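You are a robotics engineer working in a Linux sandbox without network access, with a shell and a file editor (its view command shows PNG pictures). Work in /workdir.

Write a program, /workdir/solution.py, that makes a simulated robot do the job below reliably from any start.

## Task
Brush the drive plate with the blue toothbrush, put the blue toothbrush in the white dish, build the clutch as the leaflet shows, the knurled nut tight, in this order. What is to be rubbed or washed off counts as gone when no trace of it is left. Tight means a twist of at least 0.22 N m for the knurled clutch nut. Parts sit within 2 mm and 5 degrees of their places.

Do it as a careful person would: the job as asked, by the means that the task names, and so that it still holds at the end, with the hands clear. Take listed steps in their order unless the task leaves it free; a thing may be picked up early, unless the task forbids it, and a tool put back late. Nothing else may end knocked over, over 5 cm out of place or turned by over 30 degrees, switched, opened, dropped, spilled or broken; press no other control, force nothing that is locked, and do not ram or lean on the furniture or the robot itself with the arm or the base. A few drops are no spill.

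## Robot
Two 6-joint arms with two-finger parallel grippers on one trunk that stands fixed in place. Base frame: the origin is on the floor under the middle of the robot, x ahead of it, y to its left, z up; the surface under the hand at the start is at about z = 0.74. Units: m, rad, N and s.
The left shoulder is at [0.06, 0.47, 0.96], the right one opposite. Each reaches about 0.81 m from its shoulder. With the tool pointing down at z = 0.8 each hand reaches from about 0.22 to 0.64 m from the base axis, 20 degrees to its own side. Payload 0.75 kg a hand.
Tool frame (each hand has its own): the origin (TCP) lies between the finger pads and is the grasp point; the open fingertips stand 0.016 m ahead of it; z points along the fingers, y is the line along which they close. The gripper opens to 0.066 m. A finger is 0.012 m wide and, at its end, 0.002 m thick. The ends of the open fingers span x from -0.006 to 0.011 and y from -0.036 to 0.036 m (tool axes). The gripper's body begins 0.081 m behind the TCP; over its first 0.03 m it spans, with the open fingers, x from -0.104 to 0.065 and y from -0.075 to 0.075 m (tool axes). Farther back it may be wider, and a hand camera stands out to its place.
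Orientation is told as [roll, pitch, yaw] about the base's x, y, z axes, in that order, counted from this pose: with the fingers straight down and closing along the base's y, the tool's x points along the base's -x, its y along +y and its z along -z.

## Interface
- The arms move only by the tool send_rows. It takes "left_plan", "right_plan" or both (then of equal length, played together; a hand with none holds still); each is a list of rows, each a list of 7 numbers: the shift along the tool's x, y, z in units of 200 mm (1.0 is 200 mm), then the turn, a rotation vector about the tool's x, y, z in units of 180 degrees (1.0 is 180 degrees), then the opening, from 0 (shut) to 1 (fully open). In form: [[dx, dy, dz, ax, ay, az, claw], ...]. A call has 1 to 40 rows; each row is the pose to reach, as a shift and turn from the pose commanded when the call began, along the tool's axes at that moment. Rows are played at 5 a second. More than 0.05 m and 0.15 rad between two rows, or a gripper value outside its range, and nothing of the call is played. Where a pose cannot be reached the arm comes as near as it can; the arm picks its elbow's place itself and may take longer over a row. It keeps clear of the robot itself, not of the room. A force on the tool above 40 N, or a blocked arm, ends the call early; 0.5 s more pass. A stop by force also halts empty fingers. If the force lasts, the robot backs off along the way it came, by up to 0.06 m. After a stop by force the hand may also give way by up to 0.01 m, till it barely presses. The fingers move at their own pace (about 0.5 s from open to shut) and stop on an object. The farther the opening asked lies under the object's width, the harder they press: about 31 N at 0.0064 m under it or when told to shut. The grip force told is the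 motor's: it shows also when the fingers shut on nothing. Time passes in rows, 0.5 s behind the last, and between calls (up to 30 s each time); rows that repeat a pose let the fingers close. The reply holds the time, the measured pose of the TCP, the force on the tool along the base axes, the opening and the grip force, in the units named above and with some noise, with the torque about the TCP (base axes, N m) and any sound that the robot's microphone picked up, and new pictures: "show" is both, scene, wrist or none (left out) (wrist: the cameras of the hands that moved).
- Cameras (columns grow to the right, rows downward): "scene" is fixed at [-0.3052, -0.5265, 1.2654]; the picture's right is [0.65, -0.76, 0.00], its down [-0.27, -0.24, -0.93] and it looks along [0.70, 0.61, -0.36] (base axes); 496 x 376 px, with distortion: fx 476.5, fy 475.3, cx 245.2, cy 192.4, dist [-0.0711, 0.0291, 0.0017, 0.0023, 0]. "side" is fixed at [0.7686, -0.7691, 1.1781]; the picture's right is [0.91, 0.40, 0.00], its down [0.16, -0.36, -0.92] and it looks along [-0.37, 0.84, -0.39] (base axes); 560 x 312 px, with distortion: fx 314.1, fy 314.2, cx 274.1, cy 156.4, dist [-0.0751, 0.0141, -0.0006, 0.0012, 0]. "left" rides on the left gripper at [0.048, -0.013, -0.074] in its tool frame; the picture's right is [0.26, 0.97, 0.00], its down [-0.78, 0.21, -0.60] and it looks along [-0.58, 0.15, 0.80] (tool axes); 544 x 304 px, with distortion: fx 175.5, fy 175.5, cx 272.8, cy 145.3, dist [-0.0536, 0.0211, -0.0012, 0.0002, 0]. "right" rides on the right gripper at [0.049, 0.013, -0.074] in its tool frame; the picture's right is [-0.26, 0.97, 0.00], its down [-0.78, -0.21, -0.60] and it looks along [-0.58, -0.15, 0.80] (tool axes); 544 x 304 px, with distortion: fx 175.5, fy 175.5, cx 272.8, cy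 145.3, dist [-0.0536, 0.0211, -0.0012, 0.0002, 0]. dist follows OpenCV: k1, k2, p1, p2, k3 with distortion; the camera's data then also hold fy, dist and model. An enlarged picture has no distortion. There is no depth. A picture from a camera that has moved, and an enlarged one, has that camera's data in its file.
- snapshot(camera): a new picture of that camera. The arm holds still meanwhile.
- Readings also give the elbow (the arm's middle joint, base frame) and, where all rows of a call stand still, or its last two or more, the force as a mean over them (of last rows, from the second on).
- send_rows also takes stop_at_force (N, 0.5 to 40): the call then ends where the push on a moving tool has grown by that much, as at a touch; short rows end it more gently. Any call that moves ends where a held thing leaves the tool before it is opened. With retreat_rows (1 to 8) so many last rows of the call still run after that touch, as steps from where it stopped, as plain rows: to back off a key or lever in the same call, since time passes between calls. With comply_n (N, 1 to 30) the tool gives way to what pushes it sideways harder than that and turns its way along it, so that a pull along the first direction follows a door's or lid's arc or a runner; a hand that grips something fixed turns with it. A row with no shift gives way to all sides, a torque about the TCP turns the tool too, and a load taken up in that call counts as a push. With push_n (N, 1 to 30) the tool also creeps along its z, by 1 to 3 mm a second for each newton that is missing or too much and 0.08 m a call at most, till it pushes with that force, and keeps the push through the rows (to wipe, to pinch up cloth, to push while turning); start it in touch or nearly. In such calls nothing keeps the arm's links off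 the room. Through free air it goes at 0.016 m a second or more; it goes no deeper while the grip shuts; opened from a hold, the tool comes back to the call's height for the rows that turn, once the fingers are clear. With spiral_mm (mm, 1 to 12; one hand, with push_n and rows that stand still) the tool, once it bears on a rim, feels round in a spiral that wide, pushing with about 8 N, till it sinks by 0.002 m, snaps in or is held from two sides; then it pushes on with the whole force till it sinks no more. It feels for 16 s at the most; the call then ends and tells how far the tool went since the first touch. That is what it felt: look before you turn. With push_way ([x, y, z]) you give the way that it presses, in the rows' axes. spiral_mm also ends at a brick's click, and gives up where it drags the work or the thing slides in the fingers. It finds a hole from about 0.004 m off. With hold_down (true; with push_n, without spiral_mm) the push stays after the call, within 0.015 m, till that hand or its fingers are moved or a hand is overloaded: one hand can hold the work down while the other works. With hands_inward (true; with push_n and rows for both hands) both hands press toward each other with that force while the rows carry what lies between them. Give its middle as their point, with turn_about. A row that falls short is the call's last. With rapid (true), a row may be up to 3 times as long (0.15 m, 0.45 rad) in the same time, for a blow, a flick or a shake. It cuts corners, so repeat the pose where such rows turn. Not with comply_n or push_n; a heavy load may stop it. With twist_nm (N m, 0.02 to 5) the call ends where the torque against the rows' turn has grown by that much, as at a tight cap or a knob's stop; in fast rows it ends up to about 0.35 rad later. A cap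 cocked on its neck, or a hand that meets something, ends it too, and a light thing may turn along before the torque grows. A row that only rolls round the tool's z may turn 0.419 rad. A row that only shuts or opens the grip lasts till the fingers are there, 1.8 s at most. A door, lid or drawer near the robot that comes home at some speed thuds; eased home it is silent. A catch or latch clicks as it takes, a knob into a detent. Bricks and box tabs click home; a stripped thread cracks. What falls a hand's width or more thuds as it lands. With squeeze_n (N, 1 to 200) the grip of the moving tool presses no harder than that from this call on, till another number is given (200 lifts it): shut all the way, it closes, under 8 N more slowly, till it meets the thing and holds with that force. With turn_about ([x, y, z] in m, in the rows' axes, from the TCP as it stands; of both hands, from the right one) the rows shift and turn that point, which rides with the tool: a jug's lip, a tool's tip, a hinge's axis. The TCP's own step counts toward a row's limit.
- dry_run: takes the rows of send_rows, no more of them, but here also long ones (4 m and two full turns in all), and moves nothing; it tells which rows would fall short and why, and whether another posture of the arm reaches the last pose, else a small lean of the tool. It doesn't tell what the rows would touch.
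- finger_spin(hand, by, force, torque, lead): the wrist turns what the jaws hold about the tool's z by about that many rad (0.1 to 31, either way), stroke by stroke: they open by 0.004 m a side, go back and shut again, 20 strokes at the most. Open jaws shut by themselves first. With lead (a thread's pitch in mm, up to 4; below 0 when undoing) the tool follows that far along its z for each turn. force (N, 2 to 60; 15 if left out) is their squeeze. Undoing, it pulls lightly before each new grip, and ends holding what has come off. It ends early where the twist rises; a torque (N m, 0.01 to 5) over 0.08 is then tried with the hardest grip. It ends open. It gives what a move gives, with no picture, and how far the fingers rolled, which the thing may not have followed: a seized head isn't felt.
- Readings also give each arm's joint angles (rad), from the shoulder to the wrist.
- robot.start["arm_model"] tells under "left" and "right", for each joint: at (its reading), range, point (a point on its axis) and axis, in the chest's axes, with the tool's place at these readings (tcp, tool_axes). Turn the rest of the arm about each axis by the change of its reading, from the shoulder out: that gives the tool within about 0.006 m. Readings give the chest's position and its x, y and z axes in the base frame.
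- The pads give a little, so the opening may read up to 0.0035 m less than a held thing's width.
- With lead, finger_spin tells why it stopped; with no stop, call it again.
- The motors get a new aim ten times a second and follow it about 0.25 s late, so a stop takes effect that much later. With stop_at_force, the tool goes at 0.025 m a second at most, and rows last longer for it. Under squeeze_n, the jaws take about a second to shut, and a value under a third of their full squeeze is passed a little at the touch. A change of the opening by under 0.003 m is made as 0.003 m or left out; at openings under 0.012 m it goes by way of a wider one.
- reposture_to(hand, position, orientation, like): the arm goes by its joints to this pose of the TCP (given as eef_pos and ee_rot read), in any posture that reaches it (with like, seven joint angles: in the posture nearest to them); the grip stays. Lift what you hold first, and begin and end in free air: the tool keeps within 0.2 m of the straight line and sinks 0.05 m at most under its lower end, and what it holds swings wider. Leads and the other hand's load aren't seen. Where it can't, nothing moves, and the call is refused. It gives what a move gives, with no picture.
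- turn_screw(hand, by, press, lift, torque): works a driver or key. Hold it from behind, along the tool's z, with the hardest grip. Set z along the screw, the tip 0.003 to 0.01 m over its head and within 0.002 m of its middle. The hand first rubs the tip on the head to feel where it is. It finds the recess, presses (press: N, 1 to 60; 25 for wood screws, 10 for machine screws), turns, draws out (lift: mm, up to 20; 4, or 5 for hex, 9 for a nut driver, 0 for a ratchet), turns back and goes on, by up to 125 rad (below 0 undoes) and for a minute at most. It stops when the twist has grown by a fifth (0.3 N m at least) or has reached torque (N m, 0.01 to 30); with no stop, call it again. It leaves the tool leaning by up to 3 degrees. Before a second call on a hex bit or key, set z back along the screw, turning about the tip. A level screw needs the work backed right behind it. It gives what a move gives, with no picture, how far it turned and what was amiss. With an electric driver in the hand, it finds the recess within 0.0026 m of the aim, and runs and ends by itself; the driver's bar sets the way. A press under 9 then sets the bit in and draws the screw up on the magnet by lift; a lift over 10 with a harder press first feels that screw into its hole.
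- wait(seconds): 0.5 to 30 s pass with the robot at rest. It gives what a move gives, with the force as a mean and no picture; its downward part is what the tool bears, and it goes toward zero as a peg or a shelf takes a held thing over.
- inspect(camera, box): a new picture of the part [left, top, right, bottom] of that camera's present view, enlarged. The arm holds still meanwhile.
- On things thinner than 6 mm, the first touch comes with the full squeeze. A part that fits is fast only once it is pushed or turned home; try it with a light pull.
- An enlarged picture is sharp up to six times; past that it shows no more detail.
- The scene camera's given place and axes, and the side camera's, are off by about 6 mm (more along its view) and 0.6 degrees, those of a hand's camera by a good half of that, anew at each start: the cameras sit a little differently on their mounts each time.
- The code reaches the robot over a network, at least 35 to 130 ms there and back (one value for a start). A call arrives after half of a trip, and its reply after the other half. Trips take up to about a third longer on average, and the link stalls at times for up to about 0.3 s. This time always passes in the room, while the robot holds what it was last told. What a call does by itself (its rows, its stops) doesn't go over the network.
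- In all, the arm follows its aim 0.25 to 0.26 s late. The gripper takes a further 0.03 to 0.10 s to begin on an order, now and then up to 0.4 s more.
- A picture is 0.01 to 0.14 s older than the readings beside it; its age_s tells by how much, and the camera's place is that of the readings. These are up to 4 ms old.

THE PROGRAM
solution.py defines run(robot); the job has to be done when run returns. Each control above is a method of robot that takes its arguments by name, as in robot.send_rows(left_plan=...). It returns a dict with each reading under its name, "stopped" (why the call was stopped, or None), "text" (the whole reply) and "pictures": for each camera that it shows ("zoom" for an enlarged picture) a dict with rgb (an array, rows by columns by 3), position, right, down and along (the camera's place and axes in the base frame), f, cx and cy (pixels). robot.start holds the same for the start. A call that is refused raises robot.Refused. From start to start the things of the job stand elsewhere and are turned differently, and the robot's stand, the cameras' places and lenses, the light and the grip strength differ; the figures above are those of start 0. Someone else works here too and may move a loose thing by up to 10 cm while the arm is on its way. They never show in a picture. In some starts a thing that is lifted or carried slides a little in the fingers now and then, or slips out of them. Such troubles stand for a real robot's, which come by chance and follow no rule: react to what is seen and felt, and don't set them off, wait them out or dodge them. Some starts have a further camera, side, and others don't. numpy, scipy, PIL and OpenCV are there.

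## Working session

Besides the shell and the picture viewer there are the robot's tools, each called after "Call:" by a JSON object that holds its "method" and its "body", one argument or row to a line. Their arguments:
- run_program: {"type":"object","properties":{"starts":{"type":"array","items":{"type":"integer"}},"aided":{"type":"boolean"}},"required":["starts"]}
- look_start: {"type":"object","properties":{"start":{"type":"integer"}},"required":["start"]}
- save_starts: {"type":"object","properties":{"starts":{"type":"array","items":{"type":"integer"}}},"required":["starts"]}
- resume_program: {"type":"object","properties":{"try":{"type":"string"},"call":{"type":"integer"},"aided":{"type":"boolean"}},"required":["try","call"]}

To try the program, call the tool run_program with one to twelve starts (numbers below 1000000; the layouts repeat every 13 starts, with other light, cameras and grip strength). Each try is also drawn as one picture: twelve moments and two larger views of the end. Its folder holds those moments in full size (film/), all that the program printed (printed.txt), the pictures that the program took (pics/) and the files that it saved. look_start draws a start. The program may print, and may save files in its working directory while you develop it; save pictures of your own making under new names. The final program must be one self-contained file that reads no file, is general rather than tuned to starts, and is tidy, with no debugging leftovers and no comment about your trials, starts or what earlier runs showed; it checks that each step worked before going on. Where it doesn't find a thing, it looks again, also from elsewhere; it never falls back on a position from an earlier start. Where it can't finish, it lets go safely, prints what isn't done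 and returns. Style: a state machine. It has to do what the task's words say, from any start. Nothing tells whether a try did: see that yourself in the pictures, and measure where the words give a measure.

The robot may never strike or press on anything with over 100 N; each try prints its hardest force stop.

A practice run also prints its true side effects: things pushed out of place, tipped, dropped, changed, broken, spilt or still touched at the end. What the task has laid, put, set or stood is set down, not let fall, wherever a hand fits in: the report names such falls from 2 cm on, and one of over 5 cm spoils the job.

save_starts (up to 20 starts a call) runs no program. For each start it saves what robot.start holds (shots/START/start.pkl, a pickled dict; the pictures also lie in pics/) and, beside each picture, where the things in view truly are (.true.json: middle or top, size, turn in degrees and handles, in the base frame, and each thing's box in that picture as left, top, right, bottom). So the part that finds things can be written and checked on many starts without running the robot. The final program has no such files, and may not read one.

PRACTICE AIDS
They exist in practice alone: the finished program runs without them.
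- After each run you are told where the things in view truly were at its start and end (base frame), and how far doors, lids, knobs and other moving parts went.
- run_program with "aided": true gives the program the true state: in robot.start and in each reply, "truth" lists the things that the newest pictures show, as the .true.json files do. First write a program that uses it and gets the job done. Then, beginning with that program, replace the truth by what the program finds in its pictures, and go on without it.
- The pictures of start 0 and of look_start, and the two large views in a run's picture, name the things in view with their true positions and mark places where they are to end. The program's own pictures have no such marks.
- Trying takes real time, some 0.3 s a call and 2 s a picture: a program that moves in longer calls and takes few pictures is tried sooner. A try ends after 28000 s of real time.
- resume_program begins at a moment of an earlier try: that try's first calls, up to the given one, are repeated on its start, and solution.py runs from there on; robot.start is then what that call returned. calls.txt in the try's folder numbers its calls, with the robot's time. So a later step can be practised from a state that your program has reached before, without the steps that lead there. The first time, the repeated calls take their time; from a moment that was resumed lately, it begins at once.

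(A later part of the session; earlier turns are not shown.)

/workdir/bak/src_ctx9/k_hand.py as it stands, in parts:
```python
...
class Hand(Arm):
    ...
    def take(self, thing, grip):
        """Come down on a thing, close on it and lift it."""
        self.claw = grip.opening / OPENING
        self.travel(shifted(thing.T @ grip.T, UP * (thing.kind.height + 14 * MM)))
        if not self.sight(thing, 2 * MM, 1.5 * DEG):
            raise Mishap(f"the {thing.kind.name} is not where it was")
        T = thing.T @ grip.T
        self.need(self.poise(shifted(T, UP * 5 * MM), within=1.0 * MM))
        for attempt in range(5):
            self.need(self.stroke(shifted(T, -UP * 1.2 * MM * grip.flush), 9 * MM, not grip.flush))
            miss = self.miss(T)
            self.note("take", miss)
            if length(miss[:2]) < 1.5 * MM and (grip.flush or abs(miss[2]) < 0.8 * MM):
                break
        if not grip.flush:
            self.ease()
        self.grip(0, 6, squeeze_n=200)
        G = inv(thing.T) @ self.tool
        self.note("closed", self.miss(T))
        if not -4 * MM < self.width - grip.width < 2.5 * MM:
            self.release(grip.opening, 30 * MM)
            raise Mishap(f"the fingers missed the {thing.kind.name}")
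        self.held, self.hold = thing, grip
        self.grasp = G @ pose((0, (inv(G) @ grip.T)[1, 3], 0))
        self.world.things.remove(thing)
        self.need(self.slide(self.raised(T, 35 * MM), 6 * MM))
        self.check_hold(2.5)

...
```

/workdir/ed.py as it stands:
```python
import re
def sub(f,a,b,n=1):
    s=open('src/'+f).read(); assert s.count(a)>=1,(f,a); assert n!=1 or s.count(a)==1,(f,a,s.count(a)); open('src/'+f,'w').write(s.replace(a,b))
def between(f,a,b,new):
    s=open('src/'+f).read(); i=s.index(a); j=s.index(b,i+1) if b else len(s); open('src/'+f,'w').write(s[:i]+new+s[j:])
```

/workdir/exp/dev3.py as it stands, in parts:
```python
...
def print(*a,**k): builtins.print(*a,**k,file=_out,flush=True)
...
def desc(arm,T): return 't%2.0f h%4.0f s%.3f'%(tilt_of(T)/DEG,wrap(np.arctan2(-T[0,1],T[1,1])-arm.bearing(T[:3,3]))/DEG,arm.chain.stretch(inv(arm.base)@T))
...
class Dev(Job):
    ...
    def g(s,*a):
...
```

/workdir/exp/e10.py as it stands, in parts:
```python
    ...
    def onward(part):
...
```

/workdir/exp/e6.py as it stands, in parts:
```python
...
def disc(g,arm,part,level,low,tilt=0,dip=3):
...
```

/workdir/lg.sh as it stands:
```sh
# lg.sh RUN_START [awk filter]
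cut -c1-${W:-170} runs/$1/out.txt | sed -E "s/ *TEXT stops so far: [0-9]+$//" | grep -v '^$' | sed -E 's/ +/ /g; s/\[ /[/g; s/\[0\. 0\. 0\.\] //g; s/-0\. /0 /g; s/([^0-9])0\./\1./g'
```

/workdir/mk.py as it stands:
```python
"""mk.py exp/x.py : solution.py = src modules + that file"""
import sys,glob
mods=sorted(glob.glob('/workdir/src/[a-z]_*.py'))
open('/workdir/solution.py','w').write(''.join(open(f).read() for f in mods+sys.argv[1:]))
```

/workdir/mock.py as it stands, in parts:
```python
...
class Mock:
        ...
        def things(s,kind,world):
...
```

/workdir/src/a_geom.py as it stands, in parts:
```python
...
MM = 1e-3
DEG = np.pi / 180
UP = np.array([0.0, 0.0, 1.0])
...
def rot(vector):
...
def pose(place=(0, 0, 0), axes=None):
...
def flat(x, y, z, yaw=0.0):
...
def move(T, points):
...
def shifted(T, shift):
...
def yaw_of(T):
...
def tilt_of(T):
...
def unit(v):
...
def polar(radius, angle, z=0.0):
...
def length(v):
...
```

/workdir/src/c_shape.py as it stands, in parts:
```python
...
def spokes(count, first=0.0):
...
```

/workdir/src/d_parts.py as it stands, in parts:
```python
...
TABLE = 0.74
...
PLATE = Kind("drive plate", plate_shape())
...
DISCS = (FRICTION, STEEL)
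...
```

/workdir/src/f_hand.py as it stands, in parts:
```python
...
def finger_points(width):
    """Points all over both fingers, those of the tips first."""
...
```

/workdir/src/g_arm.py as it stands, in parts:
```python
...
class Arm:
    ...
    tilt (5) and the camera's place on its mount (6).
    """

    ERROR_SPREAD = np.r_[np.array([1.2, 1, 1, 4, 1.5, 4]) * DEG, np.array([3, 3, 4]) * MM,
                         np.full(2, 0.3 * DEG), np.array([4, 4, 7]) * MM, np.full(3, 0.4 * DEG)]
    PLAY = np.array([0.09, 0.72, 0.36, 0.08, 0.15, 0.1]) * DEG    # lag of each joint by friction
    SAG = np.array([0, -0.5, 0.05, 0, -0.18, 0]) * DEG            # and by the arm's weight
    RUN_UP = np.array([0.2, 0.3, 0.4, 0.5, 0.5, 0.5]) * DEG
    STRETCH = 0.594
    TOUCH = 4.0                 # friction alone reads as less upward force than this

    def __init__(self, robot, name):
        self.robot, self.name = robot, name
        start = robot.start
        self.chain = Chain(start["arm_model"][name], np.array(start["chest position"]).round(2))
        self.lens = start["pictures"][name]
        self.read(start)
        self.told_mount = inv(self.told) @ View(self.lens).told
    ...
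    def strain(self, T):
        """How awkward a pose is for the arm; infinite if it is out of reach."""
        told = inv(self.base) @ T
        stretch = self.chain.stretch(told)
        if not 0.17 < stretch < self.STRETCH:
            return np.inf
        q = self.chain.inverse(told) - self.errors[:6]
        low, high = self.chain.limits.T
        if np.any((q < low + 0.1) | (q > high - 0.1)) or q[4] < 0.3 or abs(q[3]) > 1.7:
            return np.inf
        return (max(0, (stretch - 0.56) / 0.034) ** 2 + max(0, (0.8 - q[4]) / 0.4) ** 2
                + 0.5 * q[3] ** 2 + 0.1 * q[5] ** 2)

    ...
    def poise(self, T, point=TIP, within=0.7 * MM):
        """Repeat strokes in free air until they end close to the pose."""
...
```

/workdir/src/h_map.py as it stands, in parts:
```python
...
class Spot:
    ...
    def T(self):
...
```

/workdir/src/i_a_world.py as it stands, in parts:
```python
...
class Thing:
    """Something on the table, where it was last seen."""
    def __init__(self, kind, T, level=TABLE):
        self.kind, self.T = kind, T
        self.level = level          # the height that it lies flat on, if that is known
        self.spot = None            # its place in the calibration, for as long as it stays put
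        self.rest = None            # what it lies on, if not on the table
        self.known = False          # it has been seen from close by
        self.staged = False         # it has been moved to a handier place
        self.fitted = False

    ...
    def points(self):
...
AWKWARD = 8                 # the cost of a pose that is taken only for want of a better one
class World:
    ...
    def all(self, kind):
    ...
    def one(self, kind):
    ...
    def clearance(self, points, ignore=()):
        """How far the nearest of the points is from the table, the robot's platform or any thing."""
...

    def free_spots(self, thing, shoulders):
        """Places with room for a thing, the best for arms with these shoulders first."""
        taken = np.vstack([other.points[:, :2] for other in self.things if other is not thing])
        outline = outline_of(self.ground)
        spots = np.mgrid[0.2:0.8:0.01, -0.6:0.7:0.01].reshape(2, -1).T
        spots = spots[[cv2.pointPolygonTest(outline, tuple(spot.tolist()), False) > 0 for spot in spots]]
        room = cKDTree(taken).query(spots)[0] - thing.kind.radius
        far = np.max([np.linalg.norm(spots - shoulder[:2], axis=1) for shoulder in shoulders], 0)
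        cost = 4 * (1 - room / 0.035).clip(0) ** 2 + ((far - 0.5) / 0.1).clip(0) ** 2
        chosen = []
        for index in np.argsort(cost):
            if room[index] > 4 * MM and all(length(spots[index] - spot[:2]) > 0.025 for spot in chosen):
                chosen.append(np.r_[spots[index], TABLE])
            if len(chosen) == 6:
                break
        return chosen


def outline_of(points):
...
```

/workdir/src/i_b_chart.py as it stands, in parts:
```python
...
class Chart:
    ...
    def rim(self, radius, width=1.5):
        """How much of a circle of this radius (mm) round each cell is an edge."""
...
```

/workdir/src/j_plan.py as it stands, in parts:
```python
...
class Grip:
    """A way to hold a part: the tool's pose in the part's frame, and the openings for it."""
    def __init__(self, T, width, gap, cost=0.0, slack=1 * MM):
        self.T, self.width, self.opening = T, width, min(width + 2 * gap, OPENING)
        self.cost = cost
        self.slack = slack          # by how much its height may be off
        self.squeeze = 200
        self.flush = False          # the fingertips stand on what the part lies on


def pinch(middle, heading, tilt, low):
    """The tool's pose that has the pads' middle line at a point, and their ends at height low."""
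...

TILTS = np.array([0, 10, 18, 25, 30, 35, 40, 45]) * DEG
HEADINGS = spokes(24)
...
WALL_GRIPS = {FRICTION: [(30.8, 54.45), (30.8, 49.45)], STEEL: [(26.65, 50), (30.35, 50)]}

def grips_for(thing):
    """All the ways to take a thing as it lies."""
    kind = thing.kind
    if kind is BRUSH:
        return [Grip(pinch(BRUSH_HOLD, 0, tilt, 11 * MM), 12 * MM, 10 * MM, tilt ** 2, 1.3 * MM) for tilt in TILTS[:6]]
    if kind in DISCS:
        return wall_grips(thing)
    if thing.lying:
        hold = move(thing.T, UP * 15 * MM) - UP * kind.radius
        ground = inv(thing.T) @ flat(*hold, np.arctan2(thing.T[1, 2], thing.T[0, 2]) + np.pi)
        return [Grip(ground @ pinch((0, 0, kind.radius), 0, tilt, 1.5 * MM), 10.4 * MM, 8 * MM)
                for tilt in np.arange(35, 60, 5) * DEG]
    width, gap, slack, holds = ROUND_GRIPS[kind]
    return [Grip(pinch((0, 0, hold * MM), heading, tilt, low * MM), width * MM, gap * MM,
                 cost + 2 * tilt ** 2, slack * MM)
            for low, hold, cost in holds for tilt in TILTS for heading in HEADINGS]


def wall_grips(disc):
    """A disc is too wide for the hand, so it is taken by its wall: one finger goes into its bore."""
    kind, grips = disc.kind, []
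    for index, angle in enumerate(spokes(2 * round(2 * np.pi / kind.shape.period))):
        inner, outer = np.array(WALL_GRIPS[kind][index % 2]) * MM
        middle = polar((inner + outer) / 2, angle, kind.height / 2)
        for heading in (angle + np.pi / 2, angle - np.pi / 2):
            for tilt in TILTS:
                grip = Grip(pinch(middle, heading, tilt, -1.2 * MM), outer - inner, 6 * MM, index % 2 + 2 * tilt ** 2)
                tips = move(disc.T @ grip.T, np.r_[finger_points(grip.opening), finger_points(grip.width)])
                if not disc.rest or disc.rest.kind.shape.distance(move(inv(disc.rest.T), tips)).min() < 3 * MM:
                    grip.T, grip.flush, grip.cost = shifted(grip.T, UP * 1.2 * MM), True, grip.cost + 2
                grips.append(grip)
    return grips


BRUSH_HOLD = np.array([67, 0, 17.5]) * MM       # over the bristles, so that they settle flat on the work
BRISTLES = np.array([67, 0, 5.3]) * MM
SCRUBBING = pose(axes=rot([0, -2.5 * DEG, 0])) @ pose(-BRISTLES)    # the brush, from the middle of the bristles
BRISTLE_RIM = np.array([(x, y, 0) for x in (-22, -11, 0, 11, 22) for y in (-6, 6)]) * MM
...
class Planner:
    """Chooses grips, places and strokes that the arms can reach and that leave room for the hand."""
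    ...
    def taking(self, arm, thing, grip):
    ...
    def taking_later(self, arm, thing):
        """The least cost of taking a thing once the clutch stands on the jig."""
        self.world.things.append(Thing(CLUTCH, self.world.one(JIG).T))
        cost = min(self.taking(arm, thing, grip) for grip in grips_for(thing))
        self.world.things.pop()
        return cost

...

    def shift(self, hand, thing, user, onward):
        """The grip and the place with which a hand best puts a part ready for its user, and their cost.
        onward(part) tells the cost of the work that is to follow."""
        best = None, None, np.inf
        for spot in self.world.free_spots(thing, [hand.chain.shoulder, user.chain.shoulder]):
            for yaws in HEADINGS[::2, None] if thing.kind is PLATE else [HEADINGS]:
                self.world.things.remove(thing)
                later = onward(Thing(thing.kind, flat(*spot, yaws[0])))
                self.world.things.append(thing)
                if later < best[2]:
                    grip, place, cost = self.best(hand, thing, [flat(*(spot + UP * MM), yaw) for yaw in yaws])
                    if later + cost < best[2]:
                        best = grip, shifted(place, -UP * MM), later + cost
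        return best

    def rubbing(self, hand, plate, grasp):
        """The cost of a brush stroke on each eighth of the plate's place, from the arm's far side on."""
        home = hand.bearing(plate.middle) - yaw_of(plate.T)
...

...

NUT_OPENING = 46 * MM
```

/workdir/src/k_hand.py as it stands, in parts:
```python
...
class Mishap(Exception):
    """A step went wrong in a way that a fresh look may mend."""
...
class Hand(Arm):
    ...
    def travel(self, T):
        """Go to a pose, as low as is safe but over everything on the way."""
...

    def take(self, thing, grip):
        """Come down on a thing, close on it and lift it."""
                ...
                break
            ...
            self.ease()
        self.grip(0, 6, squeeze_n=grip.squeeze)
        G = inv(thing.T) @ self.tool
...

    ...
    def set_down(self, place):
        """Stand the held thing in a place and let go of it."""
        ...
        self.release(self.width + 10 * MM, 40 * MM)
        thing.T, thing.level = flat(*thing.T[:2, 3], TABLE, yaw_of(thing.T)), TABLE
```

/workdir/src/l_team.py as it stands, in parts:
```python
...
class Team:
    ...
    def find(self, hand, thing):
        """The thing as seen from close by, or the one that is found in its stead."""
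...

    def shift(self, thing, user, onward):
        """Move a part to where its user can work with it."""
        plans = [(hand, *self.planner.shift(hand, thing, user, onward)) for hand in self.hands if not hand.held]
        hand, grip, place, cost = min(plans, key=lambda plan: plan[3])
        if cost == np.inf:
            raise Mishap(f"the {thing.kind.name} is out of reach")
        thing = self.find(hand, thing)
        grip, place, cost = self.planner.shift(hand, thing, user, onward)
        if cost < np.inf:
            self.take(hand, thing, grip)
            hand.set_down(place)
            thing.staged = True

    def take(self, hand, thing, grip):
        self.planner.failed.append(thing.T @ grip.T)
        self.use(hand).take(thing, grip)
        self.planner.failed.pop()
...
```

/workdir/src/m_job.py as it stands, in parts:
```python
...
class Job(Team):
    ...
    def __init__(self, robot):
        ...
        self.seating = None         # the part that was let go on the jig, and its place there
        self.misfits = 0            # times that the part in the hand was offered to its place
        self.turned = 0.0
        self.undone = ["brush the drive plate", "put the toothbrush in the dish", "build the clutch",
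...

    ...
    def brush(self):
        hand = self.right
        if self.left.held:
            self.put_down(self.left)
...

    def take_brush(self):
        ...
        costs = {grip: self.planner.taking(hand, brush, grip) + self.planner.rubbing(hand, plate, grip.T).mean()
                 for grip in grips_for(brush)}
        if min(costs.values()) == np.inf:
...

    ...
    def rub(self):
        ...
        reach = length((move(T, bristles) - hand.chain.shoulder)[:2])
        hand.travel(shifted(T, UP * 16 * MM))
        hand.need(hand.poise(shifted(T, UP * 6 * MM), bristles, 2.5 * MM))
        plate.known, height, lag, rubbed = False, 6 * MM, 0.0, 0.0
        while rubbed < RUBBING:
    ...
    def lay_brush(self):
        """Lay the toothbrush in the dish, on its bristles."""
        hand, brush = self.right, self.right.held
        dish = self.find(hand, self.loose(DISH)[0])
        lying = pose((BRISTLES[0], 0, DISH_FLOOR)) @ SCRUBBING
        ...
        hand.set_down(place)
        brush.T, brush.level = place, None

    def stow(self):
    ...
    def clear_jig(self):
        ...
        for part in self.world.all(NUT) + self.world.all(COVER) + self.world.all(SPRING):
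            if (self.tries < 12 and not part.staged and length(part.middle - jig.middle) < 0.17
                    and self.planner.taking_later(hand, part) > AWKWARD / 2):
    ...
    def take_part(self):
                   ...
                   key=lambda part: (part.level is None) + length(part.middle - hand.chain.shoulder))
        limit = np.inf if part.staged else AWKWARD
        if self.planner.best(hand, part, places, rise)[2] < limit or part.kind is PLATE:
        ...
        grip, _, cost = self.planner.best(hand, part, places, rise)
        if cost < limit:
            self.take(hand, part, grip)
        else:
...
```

```bash
cd /workdir; cat > e1.py <<'EOF'
from ed import *
sub('j_plan.py','''        self.squeeze = 200\n''','')
sub('k_hand.py','squeeze_n=grip.squeeze','squeeze_n=200')
sub('j_plan.py','35, 40, 45])','35, 40, 45, 50])')
sub('j_plan.py','-2.5 * DEG','-3.2 * DEG')
sub('g_arm.py','(q < low + 0.1) | (q > high - 0.1)','(q < low + 0.05) | (q > high - 0.05)')
sub('j_plan.py','def grips_for(thing):','def grips_for(thing, world):')
sub('j_plan.py','return wall_grips(thing)','return wall_grips(thing, world)')
sub('j_plan.py','in grips_for(thing)','in grips_for(thing, self.world)',2)
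sub('m_job.py','grips_for(brush)','grips_for(brush, self.world)')
between('j_plan.py','def wall_grips','BRUSH_HOLD = ','''def wall_grips(disc, world):
    """A disc is too wide for the hand, so it is taken by its wall: one finger goes into its bore.
    The hold is sure only where the fingertips reach below the disc or stand square on the ground."""
    kind, grips = disc.kind, []
    for index, angle in enumerate(spokes(2 * round(2 * np.pi / kind.shape.period))):
        inner, outer = np.array(WALL_GRIPS[kind][index % 2]) * MM
        middle = polar((inner + outer) / 2, angle, kind.height / 2)
        for heading, tilt in product((angle + np.pi / 2, angle - np.pi / 2), TILTS):
            grip = Grip(pinch(middle, heading, tilt, -1.2 * MM), outer - inner, 5.5 * MM, 3 * (index % 2) + 2 * tilt ** 2)
            tips = np.r_[finger_points(grip.opening)[:48], finger_points(grip.width)[:48]]
            room = world.clearance(move(disc.T @ grip.T, tips), [disc])
            if room > 0.5 * MM:
                grip.cost += max(0.0, 2 - room / (1.5 * MM)) ** 2
            else:
                grip.T, grip.flush = shifted(grip.T, UP * 1.2 * MM), True
                grip.cost += 3 + AWKWARD * min(2.0, tilt / TILTS[1])
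            grips.append(grip)
    return grips


''')
between('j_plan.py','    def shift(self','    def rubbing(','''    def stands(self, thing, shoulders):
        """The poses in which a thing may be put by. A disc may also lean on the drive plate's rim,
        which leaves room for the fingertips beneath it."""
        stands = [flat(*spot) for spot in self.world.free_spots(thing, shoulders)]
        for plate in self.world.all(PLATE) if thing.kind in DISCS else []:
            for spot in self.world.free_spots(thing, shoulders, plate):
                stands.append(pose(spot + UP * 50 * MM * LEAN, rot(unit(np.cross(plate.middle - spot, UP)) * LEAN)))
        return stands

    def shift(self, hand, thing, user, onward):
        """The grip and the place with which a hand best puts a part ready for its user, and their cost.
        onward(part) tells the cost of the work that is to follow."""
        best, period = (None, None, np.inf), thing.kind.shape.period or HEADINGS[1]
        if min(self.taking(hand, thing, grip) for grip in grips_for(thing, self.world)) == np.inf:
            return best
        for stand, first in product(self.stands(thing, [hand.chain.shoulder, user.chain.shoulder]),
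                                    np.arange(0, period - 0.01, max(HEADINGS[1], period / 12))):
            places = [stand @ flat(0, 0, 0, yaw) for yaw in spokes(round(2 * np.pi / period), first)]
            self.world.things.remove(thing)
            later = onward(Thing(thing.kind, places[0]))
            self.world.things.append(thing)
            if later < best[2]:
                grip, place, cost = self.best(hand, thing, [shifted(place, UP * MM) for place in places])
                if later + cost < best[2]:
                    best = grip, shifted(place, -UP * MM), later + cost
        return best

''')
sub('j_plan.py','''NUT_OPENING = 46 * MM''','''NUT_OPENING = 46 * MM
LEAN = 4.3 * DEG            # of a disc that lies on the drive plate's rim''')
between('i_a_world.py','    def free_spots','        spots = spots[[cv2','''    def free_spots(self, thing, shoulders, prop=None):
        """Places with room for a thing, the best for arms with these shoulders first.
        With a prop, they are those at which the thing overlaps its rim."""
        taken = np.vstack([other.points[:, :2] for other in self.things if other not in (thing, prop)])
        outline = outline_of(self.ground)
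        spots = np.mgrid[0.2:0.8:0.01, -0.6:0.7:0.01].reshape(2, -1).T
        if prop:
            spots = (prop.middle + polar(95 * MM, spokes(48)))[:, :2]
''')
sub('i_a_world.py','self.staged = False         # it has been moved to a handier place','self.moves = 0              # how often it has been moved to a handier place')
sub('m_job.py','not part.staged and','not part.moves and')
between('m_job.py','        limit = np.inf if part.staged','        if cost < limit:','''        near = length((part.middle - hand.chain.shoulder)[:2]) < hand.REACH
        part, limit = self.find(hand if near else self.right, part), AWKWARD * (1 + part.moves)
        grip, _, cost = self.planner.best(hand, part, places, rise)
''')
sub('m_job.py','''        if cost < limit:
            self.take(hand''','''        if cost < limit and near:
            self.take(hand''')
sub('g_arm.py','''    STRETCH = 0.594
''','''    STRETCH = 0.594             # the farthest that the wrist goes from the shoulder
    REACH = 0.745               # and the farthest that a slanting hand takes things from
''')
between('l_team.py','    def shift(','    def take(self','''    def shift(self, thing, user, onward):
        """Move a part to where its user can work with it."""
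        plans = {hand: self.planner.shift(hand, thing, user, onward) for hand in self.hands if not hand.held}
        hand = min(plans, key=lambda hand: plans[hand][2])
        if plans[hand][2] == np.inf:
            raise Mishap(f"the {thing.kind.name} is out of reach")
        if tilt_of(plans[hand][1]) > LEAN / 2:
            self.find(hand, self.world.one(PLATE))
        thing = self.find(hand, thing)
        grip, place, cost = self.planner.shift(hand, thing, user, onward)
        if cost < np.inf:
            self.take(hand, thing, grip)
            hand.set_down(place)
            thing.moves += 1

''')
sub('k_hand.py','''        thing.T, thing.level = flat(*thing.T[:2, 3], TABLE, yaw_of(thing.T)), TABLE
''','''        thing.T = flat(*thing.T[:2, 3], place[2, 3], yaw_of(thing.T) - yaw_of(place)) @ pose(axes=place[:3, :3])
        thing.level = TABLE if tilt_of(place) < DEG else None
''')
sub('m_job.py','''        hand, brush = self.right, self.right.held
        dish =''','''        hand = self.right
        dish =''')
sub('m_job.py','''        brush.T, brush.level = place, None
''','')
sub('m_job.py','''hand.poise(shifted(T, UP * 6 * MM), bristles, 2.5 * MM))
        plate.known, height, lag, rubbed = False, 6 * MM,''','''hand.poise(shifted(T, UP * 7.5 * MM), bristles, 2.5 * MM))
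        plate.known, height, lag, rubbed = False, 7.5 * MM,''')
sub('m_job.py','hand.travel(shifted(T, UP * 16 * MM))','hand.travel(shifted(T, UP * 17 * MM))')
EOF
python3 e1.py; cat >> exp/dev3.py <<'EOF'
_shift=Planner.shift
def _sh(s,hand,thing,user,onward):
    t=time.process_time(); g,p,c=_shift(s,hand,thing,user,onward); print('  shiftplan',hand.name,thing.kind.name,'c %.1f'%c,p is not None and ('(%d,%d) lean %.0f'%(*(p[:2,3]*1e3),tilt_of(p)/DEG),desc(hand,p@g.T)),'cpu %.0f'%(time.process_time()-t)); return g,p,c
Planner.shift=_sh
EOF
cat > mockall.sh <<'EOF'
python3 mk.py exp/dev3.py
for l in ${@:-0 1 2 3 4 5 6 7 8 9 10 11 12}; do echo $l; done | xargs -P 2 -I{} sh -c 'timeout 500 python3 mock.py {} > /tmp/mock_{}.log 2>&1'
for l in ${@:-0 1 2 3 4 5 6 7 8 9 10 11 12}; do tail -n 1 /tmp/mock_$l.log; grep -E 'turns|Trouble|shiftplan.*lean|== (turn_pl|put_down)|grip.* w(19|20|23|24)' /tmp/mock/$l/out.txt | sed -E 's/ +/ /g; s/cost [0-9.]+//; s/ (grip|shiftplan)//; s/s0\././g' | uniq | tr '\n' ';' | cut -c1-560; grep -oE ' cost [0-9.inf]+' /tmp/mock/$l/out.txt | awk '{printf "%s ",$2}'; echo; done
EOF
sh mockall.sh 1 3 7 10 11 5
```

```text
1 time 1527 calls 674 pics 163 The job is done.
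 right spring c 1.6 ('(410,60) lean 0', 't30 h 34 .553') cpu 2;  left t35 h 16 .577 w24 ; right steel disc c 7.2 ('(404,-19) lean 4', 't43 h -55 .542') cpu 12; right t40 h 16 .578 w23 ;  left t38 h 57 .563 w23 ;  left t35 h 47 .557 w24 ; left drive plate c 4.2 ('(530,370) lean 0', 't35 h-108 .528') cpu 13; right drive plate c 1.8 ('(440,-59) lean 0', 't 0 h 58 .561') cpu 7; turns tilt 45 range 80;
1.7 inf 2.4 2.3 inf 1.5 0.8 0.7 1.3 1.7 3.1 3.8 4.3 1.8 2.0 
3 time 1472 calls 611 pics 159 The job is done.
  left t18 h 5 .562 w24 ; right steel disc c 3.5 ('(406,14) lean 4', 't43 h -69 .535') cpu 14; right t40 h -8 .581 w23 ;  left t21 h 41 .536 w23 ;  left t18 h 22 .540 w24 ; left drive plate c 2.3 ('(510,480) lean 0', 't30 h -76 .437') cpu 13; right drive plate c 0.6 ('(390,-20) lean 0', 't 0 h -54 .560') cpu 13; turns tilt 35 range 140;
0.2 inf 0.6 0.3 inf 0.3 0.1 0.1 0.5 0.9 1.3 1.4 1.6 0.6 1.0 
7 time 1326 calls 569 pics 154 The job is done.
  left t10 h 15 .517 w24 ; right steel disc c 1.1 ('(310,32) lean 4', 't 8 h 15 .545') cpu 19; right t10 h -27 .569 w23 ;  left t21 h -48 .478 w23 ;  left t10 h 20 .473 w24 ; turns tilt 0 range 270;
0.1 inf 0.9 0.2 0.9 0.5 0.4 0.0 0.1 0.5 1.0 1.1 0.5 2.1 
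10 time 1316 calls 568 pics 154 The job is done.
  left t10 h 33 .473 w24 ; right steel disc c 2.7 ('(431,-29) lean 4', 't24 h 29 .532') cpu 12; right t25 h -59 .588 w23 ;  left t14 h 67 .573 w23 ;  left t 0 h 23 .415 w24 ; turns tilt 0 range 270;
0.2 inf 0.9 0.3 0.3 0.0 0.0 0.1 0.0 0.2 1.3 1.3 0.0 0.6 
11 time 1267 calls 550 pics 148 The job is done.
  left t10 h 8 .501 w24 ;  left t50 h -10 .572 w23 ;  left t10 h -26 .486 w24 ; turns tilt 0 range 270;
0.1 6.2 0.2 0.1 0.0 0.1 0.0 0.0 0.3 0.4 1.0 0.1 0.0 
5 time 1364 calls 575 pics 154 The job is done.
== turn_plate t=509 cpu 3 ; left drive plate c 3.5 ('(380,30) lean 0', 't 0 h -81 .545') cpu 3; left drive plate c 3.5 ('(380,30) lean 0', 't 0 h -81 .545') cpu 2;  left t10 h 17 .497 w24 ;  left t30 h 3 .578 w23 ;  left t10 h -3 .474 w24 ; turns tilt 0 range 270;
0.1 3.8 0.1 0.0 0.0 0.0 0.1 0.2 0.3 0.6 0.8 0.1 2.6 
```

```bash
cd /workdir; cat > e1.py <<'EOF'
from ed import *
between('l_team.py','    def shift(','    def take(self','''    def shift(self, thing, user, onward, limit=np.inf):
        """Move a part to where its user can work with it; False if that would cost more than the limit."""
        plans = {hand: self.planner.shift(hand, thing, user, onward) for hand in self.hands if not hand.held}
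        hand = min(plans, key=lambda hand: plans[hand][2])
        if plans[hand][2] >= limit:
            if limit == np.inf:
                raise Mishap(f"the {thing.kind.name} is out of reach")
            return False
        if tilt_of(plans[hand][1]) > LEAN / 2:
            self.find(hand, self.world.one(PLATE))
        thing = self.find(hand, thing)
        grip, place, cost = self.planner.shift(hand, thing, user, onward)
        if cost < np.inf:
            self.take(hand, thing, grip)
            hand.set_down(place)
            thing.moves += 1
        return True

''')
between('m_job.py','        near = length(','        self.misfits = 0\n        return self.build','''        near = length((part.middle - hand.chain.shoulder)[:2]) < hand.REACH
        part = self.find(hand if near else self.right, part)
        grip, _, cost = self.planner.best(hand, part, places, rise) if near else (None, None, np.inf)
        limit = cost - 3 * (1 + part.moves)
        if limit < 1 or not self.shift(part, hand, lambda part: self.planner.best(hand, part, places, rise)[2], limit):
            self.take(hand, part, grip)
''')
EOF
python3 e1.py; sh mockall.sh 0 2 4 6 8 9 11 12
```

```text
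0 time 1283 calls 551 pics 148 The job is done.
  left t10 h 10 .543 w24 ;  left t40 h 29 .567 w23 ;  left t 0 h -7 .453 w24 ; turns tilt 0 range 270;
0.1 2.9 0.3 0.4 1.1 0.6 0.1 0.0 0.0 0.6 0.9 0.1 0.0 
2 time 1306 calls 566 pics 152 The job is done.
 left spring c 1.7 ('(430,300) lean 0', 't10 h -65 .394') cpu 4;  left t10 h -19 .481 w24 ;  left t40 h 41 .563 w23 ;  left t10 h 8 .465 w24 ; turns tilt 0 range 270;
0.2 2.6 0.2 0.0 0.0 0.0 0.2 0.2 0.4 0.8 1.0 0.7 0.1 
4 time 1240 calls 546 pics 148 The job is done.
  left t10 h -20 .458 w24 ;  left t40 h 41 .579 w23 ;  left t 0 h 3 .451 w24 ; turns tilt 0 range 270;
0.2 2.9 0.3 0.4 1.5 0.9 1.1 0.1 0.0 0.6 0.7 0.2 0.2 
6 time 1249 calls 550 pics 148 The job is done.
  left t10 h 9 .452 w24 ;  left t45 h 36 .580 w23 ;  left t10 h -23 .452 w24 ; turns tilt 0 range 270;
0.2 3.4 0.2 0.2 0.8 0.1 0.0 0.0 0.1 0.4 0.7 0.1 0.6 
8 time 1359 calls 577 pics 154 The job is done.
  left t10 h 24 .536 w24 ; right steel disc c 2.2 ('(311,-75) lean 4', 't22 h 78 .485') cpu 16; right steel disc c 2.2 ('(311,-75) lean 4', 't22 h 78 .485') cpu 15; right t25 h -45 .578 w23 ;  left t21 h 17 .523 w23 ;  left t10 h -9 .448 w24 ; turns tilt 0 range 270;
0.1 0.6 0.2 0.8 0.5 0.1 0.0 0.3 0.6 1.1 1.2 0.5 0.1 
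9 time 1413 calls 595 pics 159 The job is done.
  left t10 h 9 .550 w24 ; right steel disc c 1.3 ('(354,18) lean 4', 't15 h 20 .531') cpu 21; right t18 h -39 .573 w23 ;  left t21 h -51 .516 w23 ;  left t10 h 16 .506 w24 ; left drive plate c 1.2 ('(320,10) lean 0', 't18 h 75 .517') cpu 21; right drive plate c 0.4 ('(300,-29) lean 0', 't 0 h 43 .503') cpu 22; turns tilt 0 range 270;
0.1 0.7 0.1 inf 0.2 1.0 0.0 0.0 0.2 0.5 0.7 1.0 0.4 0.8 
11 time 1353 calls 575 pics 154 The job is done.
  left t10 h 8 .501 w24 ; left steel disc c 7.6 ('(318,15) lean 4', 't46 h -90 .505') cpu 19; right steel disc c 2.1 ('(331,-31) lean 4', 't29 h 78 .527') cpu 16; right t30 h -35 .567 w23 ;  left t15 h -46 .555 w23 ;  left t10 h -26 .486 w24 ; turns tilt 0 range 270;
0.1 6.2 0.6 0.2 0.1 0.0 0.1 0.0 0.0 0.3 0.4 1.0 0.1 0.0 
12 time 1309 calls 564 pics 152 The job is done.
 left knurled nut c 1.1 ('(370,160) lean 0', 't10 h 60 .423') cpu 2;  left t10 h 4 .496 w24 ;  left t25 h 58 .589 w23 ;  left t10 h 14 .492 w24 ; turns tilt 0 range 270;
0.1 2.4 0.1 0.5 0.0 0.0 0.1 0.2 0.3 0.3 0.6 0.2 0.0 
```

```bash
cd /workdir; python3 mk.py exp/dev3.py; rm -rf bak/src_ctx11a; cp -r src bak/src_ctx11a
```

```text
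(no output)
```

Call:
{"method": "run_program", "body": {
  "starts": [27,29,33,24],
  "aided": true
}}

```text
start 27: the program ran to its end; ended at 1647 s after 584 calls; force stops 1, the hardest at 41 N; side effects: none; picture: runs/026_start27/film.png
truly, at the start (base frame, m): blue toothbrush middle [0.496, -0.244, 0.755], turned 8.0 degrees; drive plate middle [0.462, -0.095, 0.757], turned 88.0 degrees; brush dish top [0.587, -0.354, 0.744], turned -98.0 degrees; friction disc middle [0.712, 0.212, 0.756], turned -92.0 degrees; steel disc middle [0.697, -0.146, 0.755], turned -104.0 degrees; friction disc middle [0.658, 0.427, 0.756], turned -95.0 degrees; clutch spring middle [0.639, 0.319, 0.751], turned 85.0 degrees; clutch spring middle [0.52, 0.155, 0.751], turned 108.0 degrees; clutch spring middle [0.475, 0.053, 0.751], turned -147.0 degrees; clutch spring middle [0.593, -0.034, 0.751], turned -94.0 degrees; clutch spring middle [0.451, 0.093, 0.751], turned 21.0 degrees; clutch spring middle [0.409, 0.363, 0.751], turned -124.0 degrees; clutch spring middle [0.529, 0.0, 0.751], turned -37.0 degrees; spring cover middle [0.546, 0.243, 0.746], turned -2.0 degrees; knurled clutch nut middle [0.453, 0.307, 0.747], turned -17.0 degrees; brush rest middle [0.475, -0.247, 0.748], turned 8.0 degrees
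truly, at the end (base frame, m): blue toothbrush middle [0.59, -0.353, 0.748], turned 0.0 degrees; drive plate middle [0.452, -0.09, 0.757], turned 67.0 degrees; brush dish top [0.587, -0.354, 0.744], turned -98.0 degrees; friction disc middle [0.62, 0.07, 0.788], turned -90.0 degrees; steel disc middle [0.626, 0.054, 0.795], turned -33.0 degrees; friction disc middle [0.658, 0.427, 0.756], turned -95.0 degrees; clutch spring middle [0.639, 0.319, 0.751], turned 85.0 degrees; clutch spring middle [0.52, 0.155, 0.751], turned 108.0 degrees; clutch spring middle [0.475, 0.053, 0.751], turned -147.0 degrees; clutch spring middle [0.413, 0.064, 0.751], turned -110.0 degrees; clutch spring middle [0.451, 0.093, 0.751], turned 21.0 degrees; clutch spring middle [0.409, 0.363, 0.751], turned -124.0 degrees; clutch spring middle [0.529, 0.0, 0.751], turned -37.0 degrees; spring cover middle [0.546, 0.243, 0.746], turned -2.0 degrees; knurled clutch nut middle [0.453, 0.307, 0.747], turned -17.0 degrees; brush rest middle [0.475, -0.247, 0.748], turned 8.0 degrees

start 29: the program ran to its end; ended at 1287 s after 479 calls; force stops 0; side effects: none; picture: runs/026_start29/film.png
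truly, at the start (base frame, m): blue toothbrush middle [0.435, -0.189, 0.755], turned -3.0 degrees; drive plate middle [0.454, -0.068, 0.757], turned 21.0 degrees; brush dish top [0.545, -0.323, 0.744], turned -106.0 degrees; friction disc middle [0.654, 0.312, 0.756], turned -79.0 degrees; steel disc middle [0.649, -0.062, 0.755], turned -66.0 degrees; friction disc middle [0.682, 0.483, 0.756], turned -88.0 degrees; clutch spring middle [0.706, 0.149, 0.751], turned 50.0 degrees; clutch spring middle [0.599, 0.462, 0.751], turned 157.0 degrees; clutch spring middle [0.648, 0.401, 0.751], turned -102.0 degrees; clutch spring middle [0.546, 0.233, 0.751], turned -17.0 degrees; clutch spring middle [0.427, 0.371, 0.751], turned 124.0 degrees; clutch spring middle [0.546, 0.371, 0.751], turned 95.0 degrees; clutch spring middle [0.494, 0.241, 0.751], turned 51.0 degrees; spring cover middle [0.414, 0.114, 0.746], turned -153.0 degrees; knurled clutch nut middle [0.396, 0.325, 0.747], turned -102.0 degrees; brush rest middle [0.414, -0.188, 0.748], turned -3.0 degrees
truly, at the end (base frame, m): blue toothbrush middle [0.549, -0.322, 0.748], turned -8.0 degrees; drive plate middle [0.57, 0.12, 0.809], turned -89.0 degrees; brush dish top [0.545, -0.323, 0.744], turned -106.0 degrees; friction disc middle [0.57, 0.121, 0.793], turned -89.0 degrees; steel disc middle [0.57, 0.12, 0.791], turned 89.0 degrees; friction disc middle [0.571, 0.121, 0.788], turned -135.0 degrees; clutch spring middle [0.706, 0.149, 0.751], turned 50.0 degrees; clutch spring middle [0.599, 0.462, 0.751], turned 157.0 degrees; clutch spring middle [0.648, 0.401, 0.751], turned -102.0 degrees; clutch spring middle [0.546, 0.233, 0.751], turned -17.0 degrees; clutch spring middle [0.427, 0.371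, 0.751], turned 124.0 degrees; clutch spring middle [0.546, 0.371, 0.751], turned 95.0 degrees; clutch spring middle [0.494, 0.241, 0.751], turned 51.0 degrees; spring cover middle [0.414, 0.114, 0.746], turned -153.0 degrees; knurled clutch nut middle [0.396, 0.325, 0.747], turned -102.0 degrees; white dish middle [0.545, -0.323, 0.75], turned -106.0 degrees

start 33: the program ran to its end; ended at 1780 s after 747 calls; force stops 0; side effects: none; picture: runs/026_start33/film.png
truly, at the start (base frame, m): blue toothbrush middle [0.438, -0.199, 0.755], turned -2.0 degrees; drive plate middle [0.358, -0.05, 0.757], turned 122.0 degrees; brush dish top [0.439, -0.312, 0.744], turned -78.0 degrees; friction disc middle [0.583, 0.262, 0.756], turned -92.0 degrees; steel disc middle [0.556, -0.103, 0.755], turned -84.0 degrees; friction disc middle [0.551, 0.499, 0.756], turned -71.0 degrees; clutch spring middle [0.663, 0.23, 0.751], turned -114.0 degrees; clutch spring middle [0.533, 0.372, 0.751], turned 74.0 degrees; clutch spring middle [0.373, 0.439, 0.751], turned -143.0 degrees; clutch spring middle [0.435, 0.417, 0.751], turned 108.0 degrees; clutch spring middle [0.684, 0.355, 0.751], turned -84.0 degrees; clutch spring middle [0.352, 0.5, 0.751], turned 101.0 degrees; clutch spring middle [0.403, 0.455, 0.751], turned 3.0 degrees; spring cover middle [0.432, 0.319, 0.746], turned -56.0 degrees; knurled clutch nut middle [0.637, 0.151, 0.747], turned -5.0 degrees; brush rest middle [0.416, -0.198, 0.748], turned -2.0 degrees
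truly, at the end (base frame, m): blue toothbrush middle [0.441, -0.312, 0.748], turned 12.0 degrees; drive plate middle [0.519, 0.12, 0.809], turned -87.0 degrees; brush dish top [0.439, -0.312, 0.744], turned -78.0 degrees; friction disc middle [0.52, 0.12, 0.788], turned -135.0 degrees; steel disc middle [0.52, 0.12, 0.791], turned -90.0 degrees; friction disc middle [0.521, 0.12, 0.793], turned -140.0 degrees; clutch spring middle [0.549, 0.095, 0.806], turned -130.0 degrees; clutch spring middle [0.504, 0.155, 0.806], turned 60.0 degrees; clutch spring middle [0.519, 0.082, 0.806], turned 64.0 degrees; clutch spring middle [0.483, 0.129, 0.806], turned 61.0 degrees; clutch spring middle [0.537, 0.154, 0.806], turned -100.0 degrees; clutch spring middle [0.557, 0.127, 0.806], turned -34.0 degrees; clutch spring middle [0.49, 0.097, 0.806], turned -41.0 degrees; spring cover middle [0.519, 0.12, 0.823], turned -144.0 degrees; knurled clutch nut middle [0.52, 0.12, 0.837], turned 66.0 degrees; white dish middle [0.439, -0.312, 0.75], turned -78.0 degrees

start 24: the program ran to its end; ended at 1746 s after 732 calls; force stops 0; side effects: none; picture: runs/026_start24/film.png
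truly, at the start (base frame, m): blue toothbrush middle [0.413, -0.114, 0.755], turned -2.0 degrees; drive plate middle [0.414, 0.015, 0.757], turned -103.0 degrees; brush dish top [0.495, -0.284, 0.744], turned -112.0 degrees; friction disc middle [0.584, 0.332, 0.756], turned -93.0 degrees; steel disc middle [0.579, -0.046, 0.755], turned -88.0 degrees; friction disc middle [0.594, 0.521, 0.756], turned -115.0 degrees; clutch spring middle [0.463, 0.261, 0.751], turned -78.0 degrees; clutch spring middle [0.323, 0.357, 0.751], turned -104.0 degrees; clutch spring middle [0.484, 0.41, 0.751], turned 77.0 degrees; clutch spring middle [0.564, 0.42, 0.751], turned 68.0 degrees; clutch spring middle [0.492, 0.331, 0.751], turned 48.0 degrees; clutch spring middle [0.487, 0.53, 0.751], turned -61.0 degrees; clutch spring middle [0.476, 0.295, 0.751], turned -77.0 degrees; spring cover middle [0.36, 0.244, 0.746], turned 77.0 degrees; knurled clutch nut middle [0.396, 0.133, 0.747], turned 154.0 degrees; brush rest middle [0.391, -0.113, 0.748], turned -1.0 degrees
truly, at the end (base frame, m): blue toothbrush middle [0.493, -0.281, 0.748], turned 150.0 degrees; drive plate middle [0.521, 0.17, 0.809], turned -90.0 degrees; brush dish top [0.495, -0.284, 0.744], turned -112.0 degrees; friction disc middle [0.521, 0.17, 0.788], turned -135.0 degrees; steel disc middle [0.521, 0.17, 0.791], turned -30.0 degrees; friction disc middle [0.521, 0.17, 0.793], turned -136.0 degrees; clutch spring middle [0.539, 0.203, 0.806], turned -123.0 degrees; clutch spring middle [0.549, 0.144, 0.806], turned 0.0 degrees; clutch spring middle [0.558, 0.175, 0.806], turned 47.0 degrees; clutch spring middle [0.489, 0.148, 0.806], turned 37.0 degrees; clutch spring middle [0.507, 0.205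, 0.806], turned 43.0 degrees; clutch spring middle [0.519, 0.132, 0.806], turned -145.0 degrees; clutch spring middle [0.484, 0.18, 0.806], turned -107.0 degrees; spring cover middle [0.521, 0.17, 0.823], turned 78.0 degrees; knurled clutch nut middle [0.52, 0.17, 0.837], turned 168.0 degrees; wooden rest middle [0.594, 0.521, 0.747], turned -115.0 degrees
```

```bash
cd /workdir; cat > lb.sh <<'EOF'
# lb.sh RUN [from pattern] : compact build log
W=${W:-150} sh lg.sh $1 | sed -n "/${2:-== stow}/,\$p" | sed -E 's/ (friction|steel) disc/ \1/; s/drive plate/plate/; s/ cpu [0-9]+//; s/ wide [0-9.]+//; s/the commanded pose is now the measured one//'
EOF
sh lb.sh 026_start27 'take_part.*steel' | head -70 | cut -c1-140
```

```text
== take_part t=795 steel
 71 sight steel .91 287 [-.1 .8 .5 0 -.1 16.6] T(697,-146,15) d[-1 -1 1] y-104/17 t0
 72 sight disc rest .62 56 [1.7 .4 -.1 .1 . 6.7] 
== shift t=822 
 shiftplan left steel c inf False
 shiftplan right steel c 7.2 ('(413,-4) lean 4', 't41 h -41 s.526')
 73 sight plate .84 287 [.5 .1 .4 . . 0 ] T(452,-90,17) d[-2 -2 1] y67/67 t0
 74 sight steel .91 290 [.2 . . 0 -.1 0 ] T(697,-146,15) d[-1 -1 0] y-104/17 t0
 shiftplan right steel c 7.1 ('(413,-4) lean 4', 't41 h -41 s.527')
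 grip right t40 h 17 s.577 w23 
 75 sight steel .94 275 [-.6 .5 -1.8 -.2 .1 -.1] T(697,-146,15) d[-2 -1 -2] y-104/17 t0
 take [-.1 .2 .8] [-8.2 -3. 2.2] w34.0
 closed [1. 1.1 2.3] [-.8 -.7 -.9] w22.1
 76 hold steel .85 163 [1.3 .7 3.3 .1 -.6 -.2] w22.1 T(694,-145,39) d[-2 -1 1] y-103/17 t1
 77 hold steel .89 174 [-.3 .4 .1 0 .2 .1] w22.1 T(415,-3,25) d[-2 -2 1] y-135/-14 t4
 set [1.9 .4 3.7] [-3.4 -5.5 5. ] w22.1
== take_part t=887 steel
 78 sight steel .99 280 [.3 1.8 -.5 -.5 -.1 -.6] T(417,-2,5) d[-1 0 -1] y-135/-16 t5
 cost 3.0 grip left t34 h -55 s.558 w23 
 79 sight steel .90 199 [-.8 -1.1 .3 -.3 .1 0 ] T(417,-2,5) d[-2 -1 0] y-135/-16 t5
 take [-1.9 1.1 -2.6] [-6.5 5.9 2.3] w34.0
 take [-.5 .4 -.7] [-4.9 5.1 2.8] w34.0
 closed [.5 -.3 -.4] [-5.3 4.8 .8] w22.1
 80 hold steel .88 165 [.3 -.2 .5 .1 -.1 -.3] w22.1 T(415,1,30) d[-2 -1 -1] y-136/-16 t4
== fit_part t=937 steel
 place t30 h 33 s.584
 81 hold steel .89 169 [-.1 .1 -.3 . .1 0 ] w22.1 T(618,69,108) d[-2 -1 0] y-31/89 t1
 82 hold steel .86 162 [-.1 0 0 -.1 -.1 .1] w22.1 T(618,71,62) d[-1 -1 0] y-29/90 t5
 83 sight jig .81 57 [-.3 0 .6 -.2 .1 -.1] 
 disc [2.1 1.02 2.61] yaw .1 dip 5.0 [.8 -.4 1.8]
 disc [1.22 .04 4.18] yaw .3 dip 5.0 [1.1 -.2 3.1]
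 disc [.73 .39 3.17] yaw .3 dip 5.0 [-3.5 2.3 2.1]
 disc [.38 1. .84] yaw .4 dip 5.0 [-.2 -1.1 7.5]
 disc [.01 .72 2.02] yaw .2 dip 5.0 [-.4 -.7 2.4]
 disc [1.08 .02 3.87] yaw .3 dip 5.0 [1.5 -.5 1.9]
 disc [.63 1.03 1.31] yaw .3 dip 5.0 [1.6 -1.2 3. ]
 disc [-3.94 -.39 2.15] yaw .1 dip 5.0 [-11.3 8. 5.4]
 TEXT stopped in row 2 (left hand): the force on the tool passed its limit at 41 N (the readings are from after the stop); the commanded pos
== check_seat t=985 
 84 sight steel .70 99 [1.9 2.3 3. -.1 1.6 .8] T(615,71,56) d[0 0 -2] y-30/90 t0
 85 sight steel .95 250 [.5 4.1 4.3 -.1 .1 .4] T(615,71,56) d[-2 -2 0] y-30/90 t0
 86 sight steel .91 237 [1.1 4.6 4. 0 .1 .3] T(615,71,56) d[-2 -1 -1] y-30/90 t0
Trouble: the steel does not sit in its place.
== recover t=991 
== take_part t=992 steel
 87 sight steel .91 245 [-.6 -.3 .4 .1 0 .1] T(615,71,56) d[-2 -2 0] y-30/90 t0
 cost 21.1== shift t=995 
 shiftplan left steel c 23.8 ('(413,-4) lean 4', 't38 h 41 s.521')
 shiftplan right steel c inf False
 grip left t40 h 33 s.555 w23 flush
 88 sight steel .90 175 [.9 .1 -.2 -.3 -.2 . ] T(615,71,56) d[-2 -1 0] y-30/90 t0
 take [.6 . 1.3] [.1 -.6 4.3] w34.0
 closed [-.3 -1.5 1.3] [-3. 1.3 5.3] w21.8
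 89 hold steel .86 170 [-.3 .5 .4 -1. .4 .1] w21.8 T(613,74,77) d[-2 -1 0] y-29/90 t1
== fit_part t=1029 steel
 place t39 h 33 s.560
 90 hold steel .90 196 [.1 .2 .2 .1 . 0 ] w21.8 T(618,70,112) d[-1 -1 0] y-30/90 t0
 TEXT stopped in row 4 (left hand): the held thing left the tool; 
Trouble: the steel slipped out of the hand.
== recover t=1035 
== take_part t=1038 steel
 91 sight steel .00 0 [-4.3 -25.4 5.8 -6.9 -.6 -29.8] T(626,54,55) d[18 11 -48] y-33/60 t7
== search t=1041 
Trouble: no steel is to be found.
== recover t=1160 
== take_part t=1160 steel
== search t=1160 
Trouble: no steel is to be found.
== recover t=1250 
== take_part t=1250 steel
```

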